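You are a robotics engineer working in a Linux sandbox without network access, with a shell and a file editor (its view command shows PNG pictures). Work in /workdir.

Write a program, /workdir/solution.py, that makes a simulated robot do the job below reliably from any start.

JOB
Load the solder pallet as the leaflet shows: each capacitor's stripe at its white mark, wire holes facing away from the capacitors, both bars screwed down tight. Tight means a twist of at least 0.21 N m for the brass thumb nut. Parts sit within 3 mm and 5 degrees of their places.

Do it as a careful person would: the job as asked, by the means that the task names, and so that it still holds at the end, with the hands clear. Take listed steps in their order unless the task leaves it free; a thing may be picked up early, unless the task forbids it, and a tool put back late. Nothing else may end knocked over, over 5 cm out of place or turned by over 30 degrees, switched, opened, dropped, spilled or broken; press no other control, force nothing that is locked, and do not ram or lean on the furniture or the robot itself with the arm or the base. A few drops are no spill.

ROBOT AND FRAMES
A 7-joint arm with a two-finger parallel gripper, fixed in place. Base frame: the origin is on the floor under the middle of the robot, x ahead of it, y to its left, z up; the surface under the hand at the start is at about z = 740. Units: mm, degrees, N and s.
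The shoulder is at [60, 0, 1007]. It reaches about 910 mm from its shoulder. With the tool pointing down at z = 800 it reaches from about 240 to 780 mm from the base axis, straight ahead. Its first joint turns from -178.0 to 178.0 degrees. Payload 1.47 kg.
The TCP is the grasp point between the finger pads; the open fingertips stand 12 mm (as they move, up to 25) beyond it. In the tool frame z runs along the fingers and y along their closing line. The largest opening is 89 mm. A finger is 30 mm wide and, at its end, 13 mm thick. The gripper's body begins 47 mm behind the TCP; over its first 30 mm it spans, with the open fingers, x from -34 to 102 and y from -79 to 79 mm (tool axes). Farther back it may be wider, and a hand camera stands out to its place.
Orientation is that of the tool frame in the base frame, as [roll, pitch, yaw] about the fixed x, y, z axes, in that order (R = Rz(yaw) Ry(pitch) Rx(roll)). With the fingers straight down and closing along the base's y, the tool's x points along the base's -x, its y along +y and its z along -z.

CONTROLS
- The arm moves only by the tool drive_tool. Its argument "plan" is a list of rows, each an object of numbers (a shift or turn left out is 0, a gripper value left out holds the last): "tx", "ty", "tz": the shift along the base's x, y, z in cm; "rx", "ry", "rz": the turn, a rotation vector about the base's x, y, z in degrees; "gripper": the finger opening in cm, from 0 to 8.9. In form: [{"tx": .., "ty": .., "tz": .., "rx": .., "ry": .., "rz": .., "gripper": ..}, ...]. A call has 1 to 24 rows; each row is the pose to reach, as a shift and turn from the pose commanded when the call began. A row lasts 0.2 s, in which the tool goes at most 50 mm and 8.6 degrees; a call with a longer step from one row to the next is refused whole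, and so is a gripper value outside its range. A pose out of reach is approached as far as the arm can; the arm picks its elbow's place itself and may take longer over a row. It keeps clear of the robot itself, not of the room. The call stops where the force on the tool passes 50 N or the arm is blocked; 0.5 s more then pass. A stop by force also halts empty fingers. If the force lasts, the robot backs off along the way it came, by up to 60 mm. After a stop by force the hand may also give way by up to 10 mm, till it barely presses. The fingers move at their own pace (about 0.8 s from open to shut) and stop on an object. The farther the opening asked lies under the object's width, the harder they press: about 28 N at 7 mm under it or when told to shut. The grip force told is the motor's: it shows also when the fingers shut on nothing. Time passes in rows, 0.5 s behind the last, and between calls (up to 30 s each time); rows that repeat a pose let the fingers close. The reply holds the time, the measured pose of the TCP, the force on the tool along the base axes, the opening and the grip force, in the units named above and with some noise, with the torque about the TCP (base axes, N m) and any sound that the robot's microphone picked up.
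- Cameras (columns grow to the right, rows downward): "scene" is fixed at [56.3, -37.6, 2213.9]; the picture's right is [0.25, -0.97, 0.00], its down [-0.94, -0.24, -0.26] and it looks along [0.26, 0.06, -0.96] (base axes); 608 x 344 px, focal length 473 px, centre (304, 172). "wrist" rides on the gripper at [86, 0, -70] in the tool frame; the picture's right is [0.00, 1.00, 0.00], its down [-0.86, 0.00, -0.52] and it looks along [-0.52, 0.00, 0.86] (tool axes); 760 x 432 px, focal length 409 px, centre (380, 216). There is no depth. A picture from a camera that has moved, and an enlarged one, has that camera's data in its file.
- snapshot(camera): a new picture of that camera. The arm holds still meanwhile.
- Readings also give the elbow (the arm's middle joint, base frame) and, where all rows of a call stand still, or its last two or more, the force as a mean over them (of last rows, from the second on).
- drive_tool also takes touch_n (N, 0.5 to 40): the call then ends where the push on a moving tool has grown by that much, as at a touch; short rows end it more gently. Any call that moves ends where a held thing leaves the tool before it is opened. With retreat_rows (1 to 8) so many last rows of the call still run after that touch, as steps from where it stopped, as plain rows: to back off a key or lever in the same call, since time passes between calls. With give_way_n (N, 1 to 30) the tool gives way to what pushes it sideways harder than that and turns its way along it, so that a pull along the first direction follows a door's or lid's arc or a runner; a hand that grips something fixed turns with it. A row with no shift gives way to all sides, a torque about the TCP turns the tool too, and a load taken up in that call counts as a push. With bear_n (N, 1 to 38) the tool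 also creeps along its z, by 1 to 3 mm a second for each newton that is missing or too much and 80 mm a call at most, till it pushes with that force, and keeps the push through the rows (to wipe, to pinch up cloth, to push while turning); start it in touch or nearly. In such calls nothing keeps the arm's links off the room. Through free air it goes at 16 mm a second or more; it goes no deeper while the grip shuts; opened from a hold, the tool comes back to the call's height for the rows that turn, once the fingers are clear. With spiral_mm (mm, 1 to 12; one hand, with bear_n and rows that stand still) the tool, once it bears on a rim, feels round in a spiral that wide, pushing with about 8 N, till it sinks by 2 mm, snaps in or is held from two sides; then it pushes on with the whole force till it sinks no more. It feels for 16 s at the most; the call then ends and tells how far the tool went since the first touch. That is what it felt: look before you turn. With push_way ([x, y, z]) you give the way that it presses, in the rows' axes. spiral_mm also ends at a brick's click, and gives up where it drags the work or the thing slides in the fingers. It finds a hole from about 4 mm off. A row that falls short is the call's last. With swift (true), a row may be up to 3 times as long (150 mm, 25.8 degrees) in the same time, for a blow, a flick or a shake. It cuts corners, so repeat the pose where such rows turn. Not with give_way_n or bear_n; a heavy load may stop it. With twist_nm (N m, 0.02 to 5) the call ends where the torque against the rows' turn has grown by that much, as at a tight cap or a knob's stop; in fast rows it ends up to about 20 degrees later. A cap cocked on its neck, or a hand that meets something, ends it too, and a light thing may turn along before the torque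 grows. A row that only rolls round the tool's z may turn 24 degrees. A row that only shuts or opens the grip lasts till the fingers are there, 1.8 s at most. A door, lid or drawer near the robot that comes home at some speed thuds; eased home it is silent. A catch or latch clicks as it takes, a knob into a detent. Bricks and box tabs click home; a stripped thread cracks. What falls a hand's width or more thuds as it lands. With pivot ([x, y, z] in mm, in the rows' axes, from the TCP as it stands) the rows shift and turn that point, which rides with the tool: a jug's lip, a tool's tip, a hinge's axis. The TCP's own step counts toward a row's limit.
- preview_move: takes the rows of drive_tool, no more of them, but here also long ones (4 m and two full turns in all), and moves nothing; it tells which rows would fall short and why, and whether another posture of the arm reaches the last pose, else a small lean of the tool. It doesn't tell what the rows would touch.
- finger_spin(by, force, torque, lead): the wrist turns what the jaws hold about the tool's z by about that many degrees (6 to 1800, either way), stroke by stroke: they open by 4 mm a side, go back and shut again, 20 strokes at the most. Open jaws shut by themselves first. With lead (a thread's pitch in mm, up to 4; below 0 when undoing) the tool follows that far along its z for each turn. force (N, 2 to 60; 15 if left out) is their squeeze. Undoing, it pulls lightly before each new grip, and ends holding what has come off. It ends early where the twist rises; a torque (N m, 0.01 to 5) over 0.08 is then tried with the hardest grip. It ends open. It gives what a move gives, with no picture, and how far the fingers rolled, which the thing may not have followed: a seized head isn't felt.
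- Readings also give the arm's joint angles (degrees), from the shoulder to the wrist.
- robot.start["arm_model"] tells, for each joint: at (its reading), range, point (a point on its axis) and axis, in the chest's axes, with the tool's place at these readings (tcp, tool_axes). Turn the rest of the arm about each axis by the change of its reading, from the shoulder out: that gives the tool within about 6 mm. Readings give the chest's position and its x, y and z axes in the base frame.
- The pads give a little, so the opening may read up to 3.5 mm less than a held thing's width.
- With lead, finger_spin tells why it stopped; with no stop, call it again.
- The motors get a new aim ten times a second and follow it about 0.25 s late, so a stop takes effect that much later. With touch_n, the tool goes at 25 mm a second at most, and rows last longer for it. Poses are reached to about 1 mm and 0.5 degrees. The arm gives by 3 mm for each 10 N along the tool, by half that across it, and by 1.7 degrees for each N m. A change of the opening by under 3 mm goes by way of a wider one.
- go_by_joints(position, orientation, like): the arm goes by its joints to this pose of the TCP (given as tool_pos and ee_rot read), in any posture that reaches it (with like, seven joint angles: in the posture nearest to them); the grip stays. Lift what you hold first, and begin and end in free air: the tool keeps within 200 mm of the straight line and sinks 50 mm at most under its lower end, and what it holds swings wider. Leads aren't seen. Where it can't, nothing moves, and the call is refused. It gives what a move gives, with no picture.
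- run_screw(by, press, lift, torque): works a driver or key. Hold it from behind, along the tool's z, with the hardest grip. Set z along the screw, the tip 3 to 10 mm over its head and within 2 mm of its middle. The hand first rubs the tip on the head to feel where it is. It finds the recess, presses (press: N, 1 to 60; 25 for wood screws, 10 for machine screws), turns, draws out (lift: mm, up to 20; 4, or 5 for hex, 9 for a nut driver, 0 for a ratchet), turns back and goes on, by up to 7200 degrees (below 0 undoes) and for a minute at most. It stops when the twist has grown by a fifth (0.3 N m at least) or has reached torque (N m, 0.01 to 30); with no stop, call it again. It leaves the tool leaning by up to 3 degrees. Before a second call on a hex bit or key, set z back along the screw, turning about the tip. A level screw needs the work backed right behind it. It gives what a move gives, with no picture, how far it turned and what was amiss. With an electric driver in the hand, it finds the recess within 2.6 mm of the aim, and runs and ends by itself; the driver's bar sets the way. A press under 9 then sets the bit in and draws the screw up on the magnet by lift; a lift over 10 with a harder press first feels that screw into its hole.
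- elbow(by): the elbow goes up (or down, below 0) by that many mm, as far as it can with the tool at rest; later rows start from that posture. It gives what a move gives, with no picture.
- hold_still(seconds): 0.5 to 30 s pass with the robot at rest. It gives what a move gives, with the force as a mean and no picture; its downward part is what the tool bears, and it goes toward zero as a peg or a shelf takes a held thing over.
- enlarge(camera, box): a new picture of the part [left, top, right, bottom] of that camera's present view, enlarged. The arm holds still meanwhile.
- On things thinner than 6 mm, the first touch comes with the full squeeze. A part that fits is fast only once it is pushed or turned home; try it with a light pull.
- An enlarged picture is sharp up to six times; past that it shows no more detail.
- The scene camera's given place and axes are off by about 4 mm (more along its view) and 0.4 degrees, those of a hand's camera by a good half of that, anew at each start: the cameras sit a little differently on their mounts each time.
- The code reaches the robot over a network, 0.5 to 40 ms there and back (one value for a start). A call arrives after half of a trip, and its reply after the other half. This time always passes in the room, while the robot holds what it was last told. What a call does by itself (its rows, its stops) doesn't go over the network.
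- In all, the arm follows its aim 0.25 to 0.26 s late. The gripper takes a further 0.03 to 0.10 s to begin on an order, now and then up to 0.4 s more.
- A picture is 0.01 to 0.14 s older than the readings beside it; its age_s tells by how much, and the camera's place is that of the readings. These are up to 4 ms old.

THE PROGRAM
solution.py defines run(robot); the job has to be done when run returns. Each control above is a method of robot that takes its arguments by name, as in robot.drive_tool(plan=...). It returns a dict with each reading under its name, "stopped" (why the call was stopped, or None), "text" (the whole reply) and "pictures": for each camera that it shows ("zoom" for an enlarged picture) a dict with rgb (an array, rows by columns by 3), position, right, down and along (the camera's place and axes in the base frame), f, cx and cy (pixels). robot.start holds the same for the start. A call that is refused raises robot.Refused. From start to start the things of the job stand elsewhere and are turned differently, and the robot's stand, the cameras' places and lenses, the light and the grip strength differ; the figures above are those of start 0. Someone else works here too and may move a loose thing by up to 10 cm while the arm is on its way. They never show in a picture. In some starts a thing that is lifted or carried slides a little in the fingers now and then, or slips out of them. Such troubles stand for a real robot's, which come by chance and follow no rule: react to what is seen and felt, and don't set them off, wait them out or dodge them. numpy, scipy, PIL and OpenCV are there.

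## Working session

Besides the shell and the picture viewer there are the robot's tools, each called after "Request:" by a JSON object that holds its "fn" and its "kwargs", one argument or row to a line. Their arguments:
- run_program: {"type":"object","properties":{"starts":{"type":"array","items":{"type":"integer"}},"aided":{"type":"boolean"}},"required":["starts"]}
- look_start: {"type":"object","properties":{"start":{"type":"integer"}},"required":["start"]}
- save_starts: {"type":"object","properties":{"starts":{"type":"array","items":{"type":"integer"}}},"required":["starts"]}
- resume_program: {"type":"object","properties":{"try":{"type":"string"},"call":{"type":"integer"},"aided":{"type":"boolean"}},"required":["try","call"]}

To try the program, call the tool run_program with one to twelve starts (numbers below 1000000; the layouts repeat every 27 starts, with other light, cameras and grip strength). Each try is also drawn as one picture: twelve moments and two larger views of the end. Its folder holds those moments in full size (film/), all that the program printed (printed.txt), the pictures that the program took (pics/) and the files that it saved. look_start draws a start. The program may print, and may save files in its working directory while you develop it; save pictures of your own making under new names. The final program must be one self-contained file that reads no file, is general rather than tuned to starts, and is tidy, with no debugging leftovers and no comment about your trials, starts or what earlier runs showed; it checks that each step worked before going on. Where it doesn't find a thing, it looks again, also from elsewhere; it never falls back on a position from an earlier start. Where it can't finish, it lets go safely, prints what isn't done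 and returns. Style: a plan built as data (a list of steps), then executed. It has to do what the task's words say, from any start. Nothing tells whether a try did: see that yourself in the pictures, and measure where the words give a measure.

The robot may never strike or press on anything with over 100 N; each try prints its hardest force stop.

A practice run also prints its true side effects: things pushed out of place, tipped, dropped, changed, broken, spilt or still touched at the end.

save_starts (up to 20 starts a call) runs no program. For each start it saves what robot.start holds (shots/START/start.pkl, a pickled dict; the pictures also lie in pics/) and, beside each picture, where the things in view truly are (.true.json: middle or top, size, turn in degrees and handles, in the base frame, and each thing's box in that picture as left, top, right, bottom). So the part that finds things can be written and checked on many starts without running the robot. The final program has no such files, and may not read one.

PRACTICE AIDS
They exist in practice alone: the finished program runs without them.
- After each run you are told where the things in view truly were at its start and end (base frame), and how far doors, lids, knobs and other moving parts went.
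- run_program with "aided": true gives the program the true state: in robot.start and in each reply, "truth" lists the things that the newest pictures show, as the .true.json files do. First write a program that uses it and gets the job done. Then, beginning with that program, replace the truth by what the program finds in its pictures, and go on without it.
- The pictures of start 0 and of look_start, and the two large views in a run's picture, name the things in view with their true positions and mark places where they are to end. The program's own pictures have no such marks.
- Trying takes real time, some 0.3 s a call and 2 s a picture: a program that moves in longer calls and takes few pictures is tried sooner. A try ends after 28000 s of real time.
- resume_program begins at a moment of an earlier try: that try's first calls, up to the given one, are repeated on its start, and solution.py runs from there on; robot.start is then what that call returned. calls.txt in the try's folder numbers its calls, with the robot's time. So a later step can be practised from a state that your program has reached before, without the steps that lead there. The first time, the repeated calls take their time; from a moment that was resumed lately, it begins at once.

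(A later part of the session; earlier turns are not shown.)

```bash
cd /workdir && cat src/00_head.py src/05_debug.py src/10_shapes.py src/15_models.py src/17_colour.py
```

```text
"""Loads the solder pallet: boards, relays, capacitors, terminal blocks, bars and thumb nuts.

Every thing is found by matching a model of its edges and colours with pictures of the wrist
camera. Poses are 4 x 4 matrices in the base frame; lengths are in mm and angles in degrees.
"""
from collections import namedtuple
from contextlib import suppress
from functools import lru_cache
from itertools import product

import cv2
import numpy as np
from scipy.ndimage import gaussian_filter1d
from scipy.optimize import least_squares
from scipy.spatial import ConvexHull
from scipy.spatial.transform import Rotation

TABLE_Z = 740.0
SHOULDER = np.array([60.0, 0.0, 1007.0])
UP = np.array([0.0, 0.0, 1.0])


class Trouble(Exception):
    """A step did not work out; the message tells what was seen or felt."""


# ---------------------------------------------------------------- poses

def shift(x=0.0, y=0.0, z=0.0):
    pose = np.eye(4)
    pose[:3, 3] = x, y, z
    return pose


def spin(vector):
    """The pose that turns by a rotation vector."""
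    pose = np.eye(4)
    pose[:3, :3] = Rotation.from_rotvec(vector, degrees=True).as_matrix()
    return pose


def turn(axis, angle):
    return spin(np.eye(3)["xyz".index(axis)] * angle)


def inverse(pose):
    return np.linalg.inv(pose)


def carry(pose, points):
    return np.asarray(points, float) @ pose[:3, :3].T + pose[:3, 3]


def turn_between(a, b):
    """The rotation vector, in base axes, that takes pose a to pose b."""
    return Rotation.from_matrix(b[:3, :3] @ a[:3, :3].T).as_rotvec(degrees=True)


def turned_about(pose, point, vector):
    return shift(*point) @ spin(vector) @ shift(*-np.asarray(point)) @ pose


def norm(vector):
    return float(np.linalg.norm(vector))


def unit(vectors):
    return vectors / (np.linalg.norm(vectors, axis=-1, keepdims=True) + 1e-12)


def dot(a, b):
    return (a * b).sum(-1, keepdims=True)


def angle_about(axis, a, b):
    """The angle from a to b round an axis."""
    return np.degrees(np.arctan2(dot(np.cross(a, b), axis), dot(a, b)))


def wrap(angle):
    return (angle + 180.0) % 360.0 - 180.0


def bearing(vector):
    return float(np.degrees(np.arctan2(vector[1], vector[0])))


def lean_of(pose):
    """The angle between the pose's z axis and the vertical."""
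    return float(np.degrees(np.arccos(np.clip(pose[2, 2], -1, 1))))


def fingertip(gap):
    """How far the fingertips stand beyond the TCP; they swing on 55 mm links."""
    return np.sqrt(55.0 ** 2 - ((gap - 18.0) / 2) ** 2) - 29.7



import time as _time, pickle as _pickle  # debug
_log = open("log.txt", "w") if __name__ != "__offline__" else None  # debug
def log(*words):  # debug
    text = " ".join(np.array2string(np.round(w, 2), suppress_small=True, max_line_width=200) if isinstance(w, np.ndarray) else f"{w:.2f}" if isinstance(w, float) else str(w) for w in words)  # debug
    print(text, file=_log, flush=True)  # debug
def brief(pose):  # debug
    return "(%.1f %.1f %.1f | %.1f lean %.1f)" % (*pose[:3, 3], bearing(pose[:3, 0]), min(lean_of(pose), 180 - lean_of(pose)) if abs(lean_of(pose) - 90) > 25 and pose[2, 2] < 0 else lean_of(pose))  # debug
_calls = [0]  # debug
def debug_call(arm, control, arguments, reply):  # debug
    _calls[0] += 1  # debug
    extra = {k: v for k, v in arguments.items() if k not in ("plan", "box", "camera")}  # debug
    text = reply.get("text", "")  # debug
    sound = [line for line in text.splitlines() if "sound" in line or "hear" in line]  # debug
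    log("   #%d" % _calls[0], reply.get("clock"), control, len(arguments.get("plan", [])), extra or "", brief(arm.tool), "gap", arm.gap, "F", reply.get("force"), "q", np.round(reply.get("joint angles", [0])).astype(int), reply.get("stopped") or "", sound or "", text.replace("\n", "; ") if control in ("finger_spin", "go_by_joints", "preview_move") or "spiral_mm" in arguments else "")  # debug

# ---------------------------------------------------------------- models of the things

def corners(x, y, length, width, z):
    return np.array([[x + i * length / 2, y + j * width / 2, z]
                     for i, j in ((-1, -1), (1, -1), (1, 1), (-1, 1))])


def circle(x, y, radius, z, count):
    angles = np.arange(count) * 2 * np.pi / count
    return np.stack([x + radius * np.cos(angles), y + radius * np.sin(angles), np.full(count, z)], 1)


def patch(x, y, length, width, z, columns, rows):
    u, v = np.meshgrid(np.linspace(-0.5, 0.5, columns) * length, np.linspace(-0.5, 0.5, rows) * width)
    return np.stack([x + u.ravel(), y + v.ravel(), np.full(u.size, z)], 1)


class Shape:
    """A thing's edges, coloured spots and convex solids, in its own frame (origin under its middle).

    Edge points lie step apart. Up to the height of its deck it is a floor that other things may lie on.
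    """

    def __init__(self, step, deck=0.0):
        self.step, self.deck = step, deck
        self.points, self.tangents = np.zeros((0, 3)), np.zeros((0, 3))
        self.spots, self.colours = np.zeros((0, 3)), np.zeros(0, str)
        self.tubes, self.solids, self.vertices = [], [], np.zeros((0, 3))
        self.planes = np.zeros((0, 14, 4))

    @property
    def middle(self):
        return (self.points.min(0) + self.points.max(0)) / 2

    def line(self, a, b):
        a, b = np.asarray(a, float), np.asarray(b, float)
        count = int(norm(b - a) / self.step + 0.37) + 1
        self.points = np.vstack([self.points, a + np.outer((np.arange(count) + 0.5) / count, b - a)])
        self.tangents = np.vstack([self.tangents, np.tile(unit(b - a), (count, 1))])

    def outline(self, points):
        for a, b in zip(points, np.roll(points, -1, 0)):
            self.line(a, b)

    def ring(self, x, y, radius, z):
        points = circle(x, y, radius, z, max(10, int(2 * np.pi * radius / self.step)))
        self.points = np.vstack([self.points, points])
        self.tangents = np.vstack([self.tangents, unit(np.cross(UP, points - [x, y, z]))])

    def paint(self, colour, points):
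        self.spots = np.vstack([self.spots, points])
        self.colours = np.concatenate([self.colours, [colour] * len(points)])

    def solid(self, near, far):
        """A prism between two like outlines: it hides what is behind it and is in the hand's way."""
        vertices = np.vstack([near, far])
        planes = np.unique(ConvexHull(vertices).equations.round(4), axis=0)
        self.planes = np.vstack([self.planes, [np.resize(planes, (14, 4))]])
        self.vertices = np.vstack([self.vertices, vertices])
        self.solids.append(vertices)

    def prism(self, near, far):
        self.solid(near, far)
        self.outline(near)
        self.outline(far)
        for a, b in zip(near, far):
            self.line(a, b)

    def box(self, x, y, length, width, low, high, edges=True):
        (self.prism if edges else self.solid)(corners(x, y, length, width, low), corners(x, y, length, width, high))

    def tube(self, x, y, radius, low, high):
        self.tubes.append((x, y, radius, low, high))
        self.solid(circle(x, y, radius, low, 12), circle(x, y, radius, high, 12))

    def fence(self, x, y, length, width, wall, low, high, bevel):
        """A low wall round a rectangular seat of the given inner size."""
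        self.outline(corners(x, y, length + 2 * wall, width + 2 * wall, high))
        self.outline(corners(x, y, length + 2 * wall, width + 2 * wall, low))
        self.outline(corners(x, y, length, width, high - bevel))
        self.outline(corners(x, y, length, width, low))
        for side in (-1, 1):
            self.box(x + side * (length + wall) / 2, y, wall, width + 2 * wall, low, high - bevel, False)
            self.box(x, y + side * (width + wall) / 2, length + 2 * wall, wall, low, high - bevel, False)

    def edges_from(self, eye):
        """Edge points and their tangents, with the contours of round bodies as the eye sees them."""
        points, tangents = [self.points], [self.tangents]
        for x, y, radius, low, high in self.tubes:
            towards = eye[:2] - [x, y]
            if norm(towards) > 1.5 * radius:
                count = int((high - low) / self.step + 0.37) + 1
                heights = low + (high - low) * (np.arange(count) + 0.5) / count
                for side in (-1, 1):
                    angle = np.radians(bearing(towards)) + side * np.arccos(radius / norm(towards))
                    points.append([x + radius * np.cos(angle), y + radius * np.sin(angle), 0] + np.outer(heights, UP))
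                    tangents.append(np.tile(UP, (count, 1)))
        return np.vstack(points), np.vstack(tangents)

    def contains(self, points):
        return (np.einsum("spj,nj->nsp", self.planes[..., :3], points) + self.planes[..., 3] < 0).all(2).any(1)

    def hides(self, points, eye, margin=-0.3):
        """Which lines of sight, from points to the eye (own frame), pass through a solid."""
        normals = self.planes[..., :3].reshape(-1, 3).T
        offsets = self.planes[..., 3].ravel() - margin
        start = (points @ normals + offsets).reshape(len(points), len(self.planes), 14)
        rise = (eye @ normals + offsets).reshape(-1, 14) - start
        crossing = -start / np.where(abs(rise) < 1e-9, 1e-9, rise)
        entry = np.where(rise < 0, crossing, 0).max(2).clip(0)
        leaving = np.where(rise >= 0, crossing, 1).min(2).clip(None, 1)
        return (entry < leaving).any(1)



PLATE, BOARD, POST, BAR, STUD = 11.0, 1.6, 43.0, 12.0, 67.2
POCKETS = [(-68.9, 55.9), (68.9, 55.9), (-68.9, -55.9), (68.9, -55.9)]
RELAY_SEAT, CAPACITOR_SEAT, TERMINAL_SEAT = (-38, 0), (39, 18), (39, -25)
POST_ROWS, PIN_SPACING = (-106.8, 30.9), 112.8
STRIPE_WIDTH = 49  # degrees


def pallet_shape():
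    """Seen from the robot, x runs to the right and y away; the yellow strip is at the near edge."""
    shape = Shape(5, 20)
    shape.box(0, 0, 298.8, 254.2, 0, PLATE, False)
    shape.outline(corners(0, 0, 298.8, 254.2, PLATE))
    for x, y in POCKETS:
        shape.fence(x, y, 120.8, 80.9, 5.1, PLATE, PLATE + 3.7, 0.9)
        shape.paint("grey", patch(x, y, 90, 56, PLATE, 3, 3))
    shape.outline(corners(-37.5, -117.9, 105.3, 16.3, PLATE))
    shape.paint("yellow", patch(-37.5, -117.9, 96, 7, PLATE, 12, 2))
    shape.outline(corners(89.9, -117.9, 55.4, 14.7, PLATE))
    shape.step = 2.5
    for x in POST_ROWS:
        for y in (-PIN_SPACING, 0, PIN_SPACING):
            shape.tube(x, y, 5.8, PLATE, POST - 0.3)
            shape.tube(x, y, 2.85, POST, 58 if y else STUD - 1)
            shape.ring(x, y, 5.8, PLATE)
            shape.ring(x, y, 5.9, POST - 0.3)
        shape.ring(x, 0, 2, STUD)
    return shape


def tray_shape():
    shape = Shape(8, 30)
    shape.box(0, 0, 219, 307, 0, 12)
    for x in (108, 38, -30, -108):
        shape.box(x, 0, 3.5, 299, 12, 18)
        shape.paint("dark", patch(x, 0, 0, 280, 18, 1, 8))
    for side in (-1, 1):
        shape.box(0, side * 151.4, 219, 4.3, 12, 20)
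        shape.box(0, side * 169.7, 80, 5.6, 15.5, 22, False)
        for x in (-39, 39):
            shape.box(x, side * 161, 5.6, 16, 10, 21, False)
    for x in (73, 4, -69):
        shape.paint("pale", patch(x, 0, 40, 260, 12, 2, 6))
    return shape


def leaflet_shape():
    """The sheet stands on its lower edge and leans back."""
    shape = Shape(8)
    back = turn("x", 60)
    face = carry(back, corners(0, 148.5, 420, 297, 0))
    shape.solid(face, face * [1, 1, 0] + [0, 6, -1])
    shape.line(face[0], face[1])
    for foot, top in ((face[0], face[3]), (face[1], face[2])):
        shape.line(foot, (2 * foot + top) / 3)
    shape.outline(carry(back, corners(136, 45.5, 80, 69, 0)))
    shape.paint("dark", carry(back, np.vstack([patch(136, 45, 64, 56, 0, 5, 4), patch(5, 45, 50, 30, 0, 4, 3)])))
    for x in (-190, -76, 80, 190):
        shape.paint("pale", carry(back, patch(x, 42, 0, 52, 0, 1, 6)))
    return shape


def board_shape():
    shape = Shape(2.5, 10)
    shape.box(0, 0, 120, 80, 0, BOARD)
    shape.fence(*RELAY_SEAT, 32.7, 50.7, 3.3, BOARD, BOARD + 6.9, 1)
    shape.fence(*TERMINAL_SEAT, 26.6, 14.6, 3.3, BOARD, BOARD + 6, 1)
    shape.ring(*CAPACITOR_SEAT, 14.4, BOARD + 6.6)
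    shape.ring(*CAPACITOR_SEAT, 11.35, BOARD + 5.6)
    shape.solid(circle(*CAPACITOR_SEAT, 14.4, BOARD, 12), circle(*CAPACITOR_SEAT, 14.4, BOARD + 5.6, 12))
    shape.box(3, 0, 17.7, 26.3, BOARD, 25.6)
    for side in (-1, 1):
        shape.line([3 + side * 5.6, -13, 25.6], [3 + side * 5.6, 13, 25.6])
        shape.paint("pale", patch(-38 + side * 18.3, 0, 0, 48, BOARD + 6.9, 1, 4))
    shape.outline(corners(39, -0.2, 10.3, 8, BOARD))
    shape.paint("green", np.vstack([patch(0, 35, 108, 0, BOARD, 9, 1), patch(5, -34, 20, 0, BOARD, 3, 1),
                                    patch(-38, 0, 0, 40, BOARD, 1, 3), patch(56, 5, 0, 20, BOARD, 1, 3)]))
    shape.paint("yellow", patch(3, 0, 5, 20, 25.6, 2, 4))
    shape.paint("dark", circle(*CAPACITOR_SEAT, 13, BOARD + 6.6, 6))
    return shape


def relay_shape(colour):
    shape = Shape(2)
    shape.box(0, 0, 31.6, 49.6, 0, 29.6)
    shape.outline(corners(0, 0, 31.7, 49.7, 8.7))
    shape.paint(colour, np.vstack([patch(0, 0, 27, 44, 29.6, 2, 5), patch(0, 0, 10, 44, 29.6, 2, 2), patch(0, 0, 20, 36, 0, 3, 4),
                                   *[patch(0, 0, 31.6, 36, z, 2, 3) for z in (11, 23)],
                                   *[patch(0, 0, 20, 49.6, z, 2, 2) for z in (11, 23)]]))
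    return shape


def capacitor_shape():
    """The stripe is on the side of -y."""
    shape = Shape(1.5)
    shape.tube(0, 0, 10.95, 0, 28.9)
    shape.solid(circle(0, 0, 10, 28, 12), circle(0, 0, 10, 30, 12))
    for radius, z in ((10.85, 0.85), (11, 5.2), (10.95, 28.9), (10, 29.9), (8.5, 30)):
        shape.ring(0, 0, radius, z)
    shape.paint("pale", circle(0, 0, 2.5, 30, 3))
    shape.paint("metal", circle(0, 0, 6, 30, 8))
    sleeve = np.vstack([circle(0, 0, 6, 0, 8), circle(0, 0, 11, 8, 12), circle(0, 0, 11, 24, 12), circle(0, 0, 9.8, 29.6, 12)])
    shape.paint("maroon", sleeve[sleeve[:, 1] > -7])
    return shape


def terminal_shape():
    """The wire holes are on the side of -y, under the sloping edge."""
    shape = Shape(1.5)
    profile = [(-6.9, 0), (6.9, 0), (6.9, 19.9), (-2, 19.9), (-6.9, 15)]
    shape.prism(*(np.column_stack([np.full(5, x), profile]) for x in (-12.9, 12.9)))
    for x in (-9, -3, 3, 9):
        shape.ring(x, 2.65, 2.1, 20.2)
        shape.paint("pale", [[x, 2.65, 20.4]])
        shape.paint("dark", [[x, -7, 8]])
    shape.paint("lime", np.vstack([patch(0, -1.5, 18, 0, 20, 4, 1), patch(0, -4.5, 18, 0, 17.5, 4, 1)]))
    shape.paint("green", np.vstack([patch(0, 0, 18, 7, 0, 4, 2), patch(0, -7, 18, 0, 13, 4, 1),
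                                    *[patch(0, 7, 18, 0, z, 4, 1) for z in (8, 15)],
                                    *[patch(0, 0, 26, 6, z, 2, 2) for z in (6, 13)]]))
    return shape


def bar_shape():
    shape = Shape(3)
    shape.box(0, 0, 23.7, 246, 0, 11.7)
    for y in (-PIN_SPACING, 0, PIN_SPACING):
        shape.ring(0, y, 3.7, 11.8)
        shape.ring(0, y, 3.7, -0.1)
    for z in (0, 11.8):
        shape.paint("red", patch(0, 0, 15, 230, z, 2, 12))
    shape.paint("red", patch(0, 0, 24, 230, 6, 2, 8))
    return shape


def nut_shape():
    shape = Shape(1.5)
    shape.tube(0, 0, 13.7, 6.5, 18.3)
    shape.tube(0, 0, 7.7, 0, 6.5)
    for radius, z in ((13.7, 18.3), (3.3, 18.3), (13.7, 6.5), (7.7, 0), (3.3, 0)):
        shape.ring(0, 0, radius, z)
    shape.paint("yellow", np.vstack([circle(0, 0, 10.5, 18.3, 8), circle(0, 0, 6.5, 18.3, 6),
                                    circle(0, 0, 13.8, 12.5, 8), circle(0, 0, 11, 6.5, 8)]))
    return shape


PALLET, TRAY, LEAFLET = pallet_shape(), tray_shape(), leaflet_shape()

# count: how many there are. colour, blob: the patch (and its radius) that gives one away from afar.
# period: the turn after which it looks the same, 0 if round. rests: how it can lie, upright first.
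# grips: (the closing line's bearing in its own frame, or None for its z; the width there); middle: of the grip.
Kind = namedtuple("Kind", "name shape count colour blob period rests grips middle")
UPRIGHT, OVERTURNED = np.eye(4), turn("x", 180)


def relay_kind(colour, count):
    return Kind(f"{colour} relay", relay_shape(colour), count, colour, 16, 180,
                [UPRIGHT, turn("y", 90), turn("x", 90), OVERTURNED], [(0, 32), (90, 50), (None, 30)], (0, 0, 14))


BOARDS = Kind("board", board_shape(), 4, "green", 36, 360, [UPRIGHT], [(90, 26.2), (0, 18)], (3, 0, 13))
BLUE_RELAYS, BLACK_RELAYS, SPARE_RELAYS = relay_kind("blue", 2), relay_kind("black", 2), relay_kind("orange", 1)
CAPACITORS = Kind("capacitor", capacitor_shape(), 4, "maroon", 10, 0, [UPRIGHT, turn("x", 90), OVERTURNED],
                  [*((angle, 22) for angle in range(0, 180, 15)), (None, 30)], (0, 0, 15))
TERMINALS = Kind("terminal block", terminal_shape(), 4, "lime", 8, 360,
                 [UPRIGHT, turn("x", -90), turn("x", 90), turn("y", 90), turn("y", -90), OVERTURNED],
                 [(0, 26), (90, 14), (None, 20)], (0, 0, 10))
BARS = Kind("bar", bar_shape(), 2, "red", 11, 180, [UPRIGHT, turn("y", 90)], [(0, 24), (None, 12)], (0, 0, 4.5))
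NUTS = Kind("thumb nut", nut_shape(), 2, "yellow", 12, 0, [UPRIGHT, OVERTURNED, turn("x", 90)],
            [*((angle, 27.4) for angle in range(0, 180, 15)), (None, 18.3)], (0, 0, 9))
KINDS = [BOARDS, BARS, SPARE_RELAYS, BLUE_RELAYS, NUTS, TERMINALS, BLACK_RELAYS, CAPACITORS]


# ---------------------------------------------------------------- pictures and matching

# Hue, saturation and brightness of each colour, as (none, full, full, none); the pallet's brightness is 1.
ANY = (-999, -998, 998, 999)
COLOURS = {
    "grey": (ANY, (-2, -1, 0.25, 0.35), (0.5, 0.7, 1.4, 1.7)),
    "pale": (ANY, (-2, -1, 0.17, 0.25), (0.9, 1.25, 98, 99)),
    "metal": (ANY, (-2, -1, 0.17, 0.25), (0.5, 0.8, 98, 99)),
    "dark": (ANY, ANY, (-2, -1, 0.7, 1.0)),
    "black": (ANY, (-2, -1, 0.22, 0.35), (-2, -1, 0.75, 1.15)),
    "red": ((-25, -12, 12, 20), (0.3, 0.5, 2, 3), (0.3, 0.5, 98, 99)),
    "maroon": ((-45, -25, 22, 36), (0.07, 0.17, 0.6, 0.75), (-2, -1, 1.2, 1.7)),
    "orange": ((10, 17, 31, 37), (0.35, 0.5, 2, 3), (0.5, 0.9, 98, 99)),
    "yellow": ((26, 34, 62, 75), (0.3, 0.5, 2, 3), ANY),
    "lime": ((85, 100, 130, 144), (0.12, 0.3, 2, 3), ANY),
    "green": ((85, 100, 160, 180), (0.1, 0.28, 2, 3), ANY),
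    "blue": ((206, 214, 240, 260), (0.17, 0.36, 2, 3), ANY),
}


def likeness(rgb, colour, grey):
    """How much each pixel looks like a colour, 0 to 1; grey is the pallet's colour in this light."""
    balanced = (rgb * np.array([1.04, 1.0, 0.88]) / grey).astype(np.float32)
    hsv = cv2.cvtColor(balanced.reshape(1, -1, 3), cv2.COLOR_RGB2HSV).reshape(rgb.shape)
    hsv[..., 0] = (hsv[..., 0] + 60) % 360 - 60
    return np.prod([np.interp(hsv[..., i], bounds, (0, 1, 1, 0)) for i, bounds in enumerate(COLOURS[colour])],
                   axis=0, dtype=np.float32)
```

```bash
cd /workdir && cat src/20_vision.py src/30_arm.py
```

```text
def finger_shape(gap):
    shape = Shape(50, -99)
    for side in (-1, 1):
        shape.box(0, side * (gap / 2 + 7.5), 33, 14.5, -45, fingertip(gap) + 0.5, False)
        shape.box(0, side * (gap / 2 + 16), 36, 30, -45, fingertip(gap) - 33, False)
    return shape


class Picture:
    """A picture with its camera's pose, and the hand as it stood when it was taken."""

    def __init__(self, data, tool, gap):
        self.rgb = cv2.GaussianBlur(np.asarray(data["rgb"], np.float32), (0, 0), 0.6)
        self.f, self.centre = data["f"], np.array([data["cx"], data["cy"]]) - 0.5
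        self.told = shift(*data["position"])
        self.told[:3, :3] = Rotation.from_matrix(np.stack([data["right"], data["down"], data["along"]], 1)).as_matrix()
        self.reading, self.fingers = tool, finger_shape(gap)
        self.camera, self.tool = self.told, tool
        self.grey = np.full(3, 110.0)

    @property
    def eye(self):
        return self.camera[:3, 3]

    def project(self, points):
        local = carry(inverse(self.camera), points)
        return self.centre + self.f * local[..., :2] / np.maximum(local[..., 2:], 1.0)

    def on_level(self, pixels, z):
        """The points at height z that these pixels show."""
        flat = (np.asarray(pixels, float) - self.centre) / self.f
        rays = np.concatenate([flat, np.ones_like(flat[..., :1])], -1) @ self.camera[:3, :3].T
        return self.eye + rays * (z - self.eye[2]) / rays[..., 2:]

    def scale(self, points):
        """Pixels for each mm at these points."""
        return self.f / np.maximum((np.asarray(points) - self.eye) @ self.camera[:3, 2], 1.0)

    def shows(self, points, others=()):
        """Which points lie in the picture, hidden by neither the fingers nor the other things."""
        if others is None:
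            return np.ones(len(points), bool)
        pixels = self.project(points)
        seen = ((pixels > 3) & (pixels < np.array(self.rgb.shape[1::-1]) - 4)).all(1)
        for shape, pose in [(self.fingers, self.tool), *others]:
            back = inverse(pose)
            seen[seen] = ~shape.hides(carry(back, points[seen]), carry(back, self.eye), 0.3)
        return seen

    def clear_of(self, others):
        """A mask of the picture without the fingers and the other things."""
        mask = np.ones(self.rgb.shape[:2], np.float32)
        for shape, pose in [(self.fingers, self.tool), *others]:
            for solid in (solid for solid in shape.solids if solid[:, 2].max() > shape.deck):
                pixels = self.project(carry(pose, solid)).clip(-2e4, 2e4)
                cv2.fillConvexPoly(mask, cv2.convexHull(np.rint(pixels).astype(np.int32)), 0)
        return cv2.erode(mask, np.ones((3, 3)))

    def colours_at(self, pixels):
        pixels = np.asarray(pixels, np.float32)
        flat = pixels.reshape(len(pixels), -1, 2)
        values = cv2.remap(self.rgb, flat, None, cv2.INTER_LINEAR, borderMode=cv2.BORDER_REPLICATE)
        return values.reshape(*pixels.shape[:-1], 3)

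    def edges_of(self, shape, pose, others=()):
        """The visible edge points of a thing (base frame) and their normals in the picture."""
        eye = carry(inverse(pose), self.eye)
        points, tangents = shape.edges_from(eye)
        keep = ~shape.hides(points, eye)
        points, tangents = carry(pose, points[keep]), tangents[keep] @ pose[:3, :3].T
        along = self.project(points + tangents) - self.project(points)
        keep = self.shows(points, others) & (np.linalg.norm(along, axis=1) > 0.3 * self.scale(points))
        return points[keep], unit(along[keep])[:, ::-1] * [-1, 1]

    def spots_of(self, shape, pose, others=()):
        keep = ~shape.hides(shape.spots, carry(inverse(pose), self.eye))
        points, colours = carry(pose, shape.spots[keep]), shape.colours[keep]
        keep = self.shows(points, others)
        return points[keep], colours[keep]


def steps_across(picture, points, normals, reach):
    """For each edge point the four plainest colour steps along its normal: offsets (mm), strengths."""
    scale = picture.scale(points)
    stride = max(0.7, reach * float(np.median(scale)) / 18)
    half = int(reach * np.median(scale) / stride) + 4
    offsets = np.arange(-half, half + 1) * stride
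    sideways = np.linspace(-1, 1, 5)[:, None] * np.clip(0.4 * scale, 1.0, 3.0)[:, None, None] * (normals[:, None, ::-1] * [-1, 1])
    pixels = (picture.project(points)[:, None, None] + offsets[:, None, None] * normals[:, None, None] + sideways[:, None])
    profile = picture.colours_at(pixels).mean(2)
    step = np.linalg.norm(profile[:, 2:] - profile[:, :-2], axis=2) / (2 * min(stride, 1.5))
    step /= profile[:, 1:-1].mean(2) + 0.5 * picture.grey.mean()
    before, peak, after = step[:, :-2], step[:, 1:-1], step[:, 2:]
    place = offsets[2:-2] + stride * (0.5 * (after - before) / (2 * peak - before - after + 1e-9)).clip(-1, 1)
    strength = np.where((peak >= before) & (peak > after), peak ** 2 / (peak ** 2 + 0.035 ** 2), 0)
    best = np.argsort(-strength, 1)[:, :4]
    return np.take_along_axis(place, best, 1) / scale[:, None], np.take_along_axis(strength, best, 1)


def sight_normals(picture, points, normals):
    """The directions in the room in which a shift of a point moves it along its normal in the picture."""
    flat = (picture.project(points) - picture.centre) / picture.f
    return np.column_stack([normals, -(normals * flat).sum(1)]) @ picture.camera[:3, :3].T


def solve_steps(jacobian, offsets, strengths, start, spread, widths):
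    """The change of the unknowns that lays the edges on the colour steps, narrowing in on them."""
    change = np.zeros(len(spread))
    prior = np.diag(1 / np.maximum(spread, 1e-4) ** 2)
    for width in widths:
        misses = offsets - (jacobian @ change)[:, None]
        weights = strengths * np.exp(-0.5 * (misses / width) ** 2)
        weights /= weights.sum(1, keepdims=True) + 0.25
        weighted = jacobian.T / (8 * width ** 2)
        change += np.linalg.solve((weighted * weights.sum(1)) @ jacobian + prior,
                                  weighted @ (weights * misses).sum(1) - prior @ (start + change))
    return change


FLAT = (5, 5, 0, 0, 0, 10)
FREE = (5, 5, 5, 10, 10, 10)


def refine(shape, pose, pictures, spread=FLAT, axes=np.eye(3), reach=2.0, others=()):
    """Fits a pose to the edges; spread tells how far it may shift along and turn about the axes."""
    spread, total = np.array(spread, float), np.zeros(6)
    for reach in (reach, reach / 2, reach / 3):
        pivot = carry(pose, shape.middle)
        rows, finest = [], 0.12
        for picture in pictures:
            points, normals = picture.edges_of(shape, pose, others)
            if len(points) >= 8:
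                sight = sight_normals(picture, points, normals)
                jacobian = np.hstack([sight @ axes, np.radians(np.cross(points - pivot, sight) @ axes)])
                rows.append((jacobian, *steps_across(picture, points, normals, reach)))
                finest = max(finest, 0.8 / picture.scale(pivot))
        if not rows:
            break
        widths = np.geomspace(max(reach / 2, finest), max(reach / 5, finest), 8)
        change = solve_steps(*map(np.vstack, zip(*rows)), total, spread, widths)
        pose = shift(*axes @ change[:3]) @ turned_about(pose, pivot, axes @ change[3:])
        total += change
    return pose


def edge_agreement(shape, pose, pictures, others=()):
    """How well the pictures bear out a pose by its edges, 0 to 1."""
    edges = []
    for picture in pictures:
        points, normals = picture.edges_of(shape, pose, others)
        if len(points):
            width = np.maximum(0.4, 1.1 / picture.scale(points))[:, None]
            offsets, strengths = steps_across(picture, points, normals, 1.5 * float(width.mean()))
            edges.extend((strengths * np.exp(-0.5 * (offsets / width) ** 2)).max(1))
    return float(np.mean(edges)) if len(edges) > 15 else 0.0


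def colour_agreement(shape, pose, pictures, others=()):
    spots = []
    for picture in pictures:
        points, colours = picture.spots_of(shape, pose, others)
        for colour in set(colours):
            spots.extend(likeness(picture.colours_at(picture.project(points[colours == colour])), colour, picture.grey))
    return float(np.mean(spots)) if len(spots) > 3 else 0.0


def score_of(shape, pose, pictures, others=()):
    return edge_agreement(shape, pose, pictures, others) * colour_agreement(shape, pose, pictures, others)


def search(shape, poses, picture, radius, grain, others=(), keep=1):
    """Slides each pose up to radius over the picture, in steps of about grain; gives the best few."""
    middle = carry(poses[0], shape.middle)
    zoom = min(1.0, 1 / (grain * picture.scale(middle)))
    span = int(radius * picture.scale(middle) * zoom) + 1
    outline = picture.project(np.vstack([carry(pose, np.vstack([shape.points, shape.spots])) for pose in poses]))
    size = np.array(picture.rgb.shape[1::-1])
    corner = np.floor(np.maximum(outline.min(0), -size) * zoom).astype(int) - span - 4
    extent = np.ceil(np.minimum(outline.max(0), 2 * size) * zoom).astype(int) + span + 5 - corner
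    if extent.min() < 2 * span + 2:
        return []
    warp = np.array([[zoom, 0, -corner[0]], [0, zoom, -corner[1]]], float)
    smooth = cv2.GaussianBlur(picture.rgb, (0, 0), 0.4 / zoom) if zoom < 0.8 else picture.rgb
    rgb = cv2.warpAffine(smooth, warp, tuple(map(int, extent)), borderMode=cv2.BORDER_REPLICATE)
    inside = cv2.warpAffine(picture.clear_of(others), warp, tuple(map(int, extent)))
    dx, dy = (cv2.Sobel(rgb, -1, *order) / 8 for order in ((1, 0), (0, 1)))
    light = (rgb.mean(2) + 0.5 * picture.grey.mean()) ** 2
    xx, xy, yy = ((a * b).sum(2) / light for a, b in ((dx, dx), (dx, dy), (dy, dy)))
    maps = {}
    for way in range(12):
        c, s = np.cos(way * np.pi / 12), np.sin(way * np.pi / 12)
        share = (c * c * xx + 2 * c * s * xy + s * s * yy) / (xx + yy + 1e-9)
        strength = (share ** 4 * (xx + yy) / (xx + yy + 0.05 ** 2)).astype(np.float32)
        maps[way] = (strength - 0.6 * cv2.GaussianBlur(strength, (0, 0), 3)) * inside
    for colour in set(shape.colours):
        maps[colour] = likeness(rgb, colour, picture.grey) * inside

    def summed(points, keys):
        total, count = np.zeros((2 * span + 1,) * 2, np.float32), 1e-9
        for (u, v), key in zip(np.rint(picture.project(points) * zoom).astype(int) - corner - span, keys):
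            if 0 <= u < extent[0] - 2 * span and 0 <= v < extent[1] - 2 * span:
                total += maps[key][v:v + 2 * span + 1, u:u + 2 * span + 1]
                count += 1
        return total / count

    found = []
    for pose in poses:
        points, normals = picture.edges_of(shape, pose, None)
        if len(points) < 12:
            continue
        few = slice(None, None, len(points) // 300 + 1)
        ways = np.rint(np.arctan2(normals[:, 1], normals[:, 0]) * 12 / np.pi).astype(int) % 12
        scores = summed(points[few], ways[few]) + 0.5 * summed(*picture.spots_of(shape, pose, None))
        v, u = np.unravel_index(scores.argmax(), scores.shape)
        middle = carry(pose, shape.middle)
        moved = picture.on_level(picture.project(middle) + np.array([u - span, v - span]) / zoom, middle[2])
        found.append((float(scores[v, u]), shift(*moved - middle) @ pose))
    return sorted(found, key=lambda item: -item[0])[:keep]


def calibrate(shape, pose, pictures):
    """How the camera really sits on its mount, the pose of a thing that all pictures show, and each one's miss."""
    def poses(values):
        return shift(*values[:3]) @ spin(values[3:6]), shift(*values[6:8]) @ pose @ turn("z", values[8])

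    def misses(values):
        mount, thing = poses(values)
        for picture, camera in zip(pictures, cameras):
            picture.camera = camera @ mount
        return [((picture.project(carry(thing, points)) - pixels) / scale).ravel() / np.sqrt(len(points))
                for picture, (points, pixels, scale) in zip(pictures, seen)]

    def residuals(values):
        return np.concatenate([values[:6] / [3, 3, 3, 0.25, 0.25, 0.25], *(miss / doubt for miss, doubt in zip(misses(values), doubts))])

    values, cameras = np.zeros(9), [picture.camera for picture in pictures]
    for radius in (14, 0):
        seen, doubts = [], np.ones(len(pictures))
        for picture in pictures:
            fitted = poses(values)[1]
            if radius:
                fitted = search(shape, [shift(z=z) @ fitted for z in (-3, 0, 3)], picture, radius, 1.2)[0][1]
            for reach in (2.5, 1.5):
                fitted = refine(shape, fitted, [picture], (3, 3, 3, 0.5, 0.5, 0.7), reach=reach)
            points = picture.edges_of(shape, fitted)[0][::5]
            seen.append((carry(inverse(fitted), points), picture.project(points), picture.scale(points)[:, None]))
        for _ in range(4):
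            values = least_squares(residuals, values).x
            doubts = np.hypot(0.2, 0.6 * np.array([norm(miss) for miss in misses(values)]))
    return *poses(values), [norm(miss) for miss in misses(values)]


def stripe_in(picture, pose):
    """Finds both edges of the stripe on an upright capacitor's rim: (their contrast, the pose turned to suit)."""
    rings = np.array([circle(0, 0, radius, 30, 720) for radius in (8.9, 9.3, 9.7)])
    light = picture.colours_at(picture.project(carry(pose, rings)))[..., 1:].mean((0, 2))
    slope = gaussian_filter1d(np.log(light + 0.2 * picture.grey.mean()), 4, order=1, mode="wrap")
    rising, falling = np.roll(slope, STRIPE_WIDTH), -np.roll(slope, -STRIPE_WIDTH)
    contrast = np.minimum(rising, falling)
    near = contrast.argmax() + np.arange(-10, 11)
    middle = np.mean([near[edge[near % 720].argmax()] for edge in (rising, falling)])
    return 10 * float(contrast.max()), pose @ turn("z", middle / 2 + 90)


# ---------------------------------------------------------------- the arm

def tool_pose(position, heading, swing=(0, 0, 0)):
    """The tool pointing down with its camera's side towards heading, then swung by a rotation vector."""
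    return shift(*position) @ spin(swing) @ turn("z", heading) @ turn("x", 180)


def heading_and_swing(pose):
    swing = unit(np.cross(-UP, pose[:3, 2])) * (180 - lean_of(pose))
    return bearing((spin(-swing) @ pose)[:3, 0]), swing


def outward(point):
    return unit((point - SHOULDER) * [1, 1, 0])


def radius_of(point):
    return norm((point - SHOULDER)[:2])


def at_radius(point, radius):
    """The point moved towards or away from the shoulder's axis."""
    return point + (radius - radius_of(point)) * outward(point)


def posture(tools):
    """The joint angles that reach these tool poses with the elbow up, and the wrist's place from the shoulder."""
    along, upper, lower = tools[..., :3, 2], 297.7, 351.2
    forearm = flange = tools[..., :3, 3] - 247 * along - SHOULDER
    for _ in range(4):
        aside = unit(forearm - along * dot(forearm, along))
        wrist = flange - 76 * aside
        out, span = unit(wrist * [1, 1, 0]), np.sqrt(dot(wrist, wrist))
        rise = np.arcsin(wrist[..., 2:] / span)
        at_shoulder, at_wrist = (np.arccos(((span ** 2 + a * a - b * b) / (2 * span * a)).clip(-1, 1))
                                 for a, b in ((upper, lower), (lower, upper)))
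        pitch = rise - at_wrist - np.radians(12.75)
        forearm = out * np.cos(pitch) + UP * np.sin(pitch)
    hinge, second = unit(np.cross(forearm, along)), 79.85 - np.degrees(rise + at_shoulder)
    joints = [angle_about(UP, np.array([1, 0, 0]), out), second, 0 * second, 90 - np.degrees(pitch) - second,
              angle_about(forearm, np.cross(UP, out), hinge), angle_about(hinge, forearm, along),
              angle_about(along, aside, tools[..., :3, 0])]
    return np.concatenate(joints, -1), wrist


def strain(tools, leeway=0):
    """What each tool pose costs the arm; infinite if the wrist is too far out, on the robot or nearly straight."""
    joints, wrist = posture(tools)
    span, bend, roll = np.linalg.norm(wrist, axis=-1), joints[..., 5], abs(joints[..., 6])
    flange = tools[..., :3, 3] - 247 * tools[..., :3, 2] - SHOULDER
    possible = ((span < 642 + leeway / 5) & (np.linalg.norm(flange[..., :2], axis=-1) > 195 - leeway)
                & (joints[..., 3] < 178 + leeway / 5) & (abs(joints[..., 4]) < 110 + leeway) & (bend > 15 - leeway / 3))
    cost = np.interp(span, (620, 637, 642), (0, 2, 6)) + np.interp(bend, (15, 26), (3, 0)) + np.interp(roll, (150, 180), (0, 2))
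    return np.where(possible, cost, np.inf)


def in_reach(tools, leeway=0):
    return np.isfinite(strain(tools, leeway))


def easiest_heading(pose):
    """The heading at which the last joint would stand in the middle of its range."""
    out = bearing(pose[:3, 3] - SHOULDER)
    return out + wrap(heading_and_swing(pose)[0] + posture(pose)[0][6] - out)


def rows_for(poses, start, gap=None):
    rows, turned = [], np.zeros(3)
    for pose in poses:
        short = turn_between(start, pose)
        turned = min(short, short - 360 * unit(short), key=lambda vector: norm(vector - turned))
        values = [*(pose[:3, 3] - start[:3, 3]) / 10, *turned]
        rows.append(dict(zip(("tx", "ty", "tz", "rx", "ry", "rz"), map(float, values))))
        if gap is not None:
            rows[-1]["gripper"] = float(np.clip(gap, 0, 89)) / 10
    return rows


class Arm:
    """The robot's controls, with the newest readings."""

    def __init__(self, robot):
        self.robot, self.fell_short = robot, False
        self.note(robot.start)

    def note(self, reply):
        self.joints, self.gap = reply["joint angles"], reply["finger_gap"]
        self.tool = shift(*reply["tool_pos"])
        self.tool[:3, :3] = Rotation.from_euler("xyz", reply["ee_rot"], degrees=True).as_matrix()

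    def call(self, control, **arguments):
        try:
            reply = getattr(self.robot, control)(**arguments)
        except self.robot.Refused as refusal:
            raise Trouble(f"{control} was refused: {refusal}") from refusal
        if "tool_pos" in reply and "joint angles" in reply:
            self.note(reply)
        debug_call(self, control, arguments, reply)  # debug
        return reply

    def drive(self, poses, gap=None, **how):
        """Drives through the poses; gives the reason if it was stopped on the way."""
        start = self.tool
        while poses:
            chunk, poses = poses[:24], poses[24:]
            stopped = self.call("drive_tool", plan=rows_for(chunk, start, gap), **how)["stopped"]
            if stopped:
                return stopped
            start = chunk[-1]
        return None

    def route(self, goals, step=45.0, turn_step=7.5, dwell=0):
        """Poses on straight lines through the goals, turning the way that the last joint allows."""
        poses, start = [], self.tool
        heading, swing = heading_and_swing(start)
        free = easiest_heading(start) - self.joints[6]
        heading = free + wrap(heading - free)
        for goal in goals:
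            new_heading, new_swing = heading_and_swing(goal)
            new_heading = heading + wrap(new_heading - heading)
            easiest = easiest_heading(goal)
            if abs(new_heading - easiest) > 182:
                new_heading = easiest + wrap(new_heading - easiest)
            way = goal[:3, 3] - start[:3, 3]
            count = int(max(norm(way) / step, np.hypot(new_heading - heading, norm(new_swing - swing)) / turn_step)) + 1
            poses += [tool_pose(start[:3, 3] + t * way, heading + t * (new_heading - heading), swing + t * (new_swing - swing))
                      for t in (np.arange(1, count + 1 + dwell) / count).clip(0, 1)]
            start, heading, swing = goal, new_heading, new_swing
        return poses

    def move(self, *goals, gap=None, rest=3, step=45.0):
        poses = self.route(goals, step, dwell=1)
        stopped = self.drive(poses + poses[-1:] * (rest - 1), gap)
        if stopped:
            raise Trouble(f"the arm was {stopped}")
        self.fell_short = norm(self.tool[:3, 3] - goals[-1][:3, 3]) > 12 or norm(turn_between(self.tool, goals[-1])) > 6
        if self.fell_short:
            raise Trouble("the arm fell short")

    def is_contorted(self):
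        return self.fell_short or abs(self.joints[2]) > 70 or abs(self.joints[4]) > 130 or self.joints[5] < 3

    def unwind(self):
        """Draws the hand up and back as far as it goes, then brings the joints into their plain posture."""
        point = at_radius(self.tool[:3, 3], 420) * [1, 1, 0] + (TABLE_Z + 280) * UP
        for goal in (shift(z=np.clip(point[2] - self.tool[2, 3], 0, 110)) @ self.tool, shift(*point - self.tool[:3, 3]) @ self.tool):
            way = goal[:3, 3] - self.tool[:3, 3]
            self.drive([shift(*part * way) @ self.tool for part in np.linspace(0, 1, int(norm(way) / 40) + 2)[1:]])
        home, self.fell_short = tool_pose(point, bearing(outward(point))), False
        self.call("go_by_joints", position=point.tolist(), like=posture(home)[0].tolist(),
                  orientation=Rotation.from_matrix(home[:3, :3]).as_euler("xyz", degrees=True).tolist())

    def settle(self, goal, within=0.35):
        """Corrects the position that the last move left; small turns would only stir the joints."""
        for _ in range(5):
            miss = goal[:3, 3] - self.tool[:3, 3]
            if norm(miss * [1, 1, 0.4]) < within:
                break
            self.drive([shift(*miss) @ self.tool] * 3)

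    def feel(self, way, force, step=1.5):
        """Shifts the tool slowly; tells whether a touch ended the move."""
        count = int(norm(way) / step) + 1
        return self.drive([shift(*np.asarray(way) * (row + 1) / count) @ self.tool for row in range(count)], touch_n=force) is not None

    def set_gap(self, gap):
        self.drive([self.tool] * 2, gap)

    def reaches(self, *goals):
        poses = self.route(goals, 200, 40)
        return len(poses) > 24 or "would fall short" not in self.call("preview_move", plan=rows_for(poses, self.tool))
```

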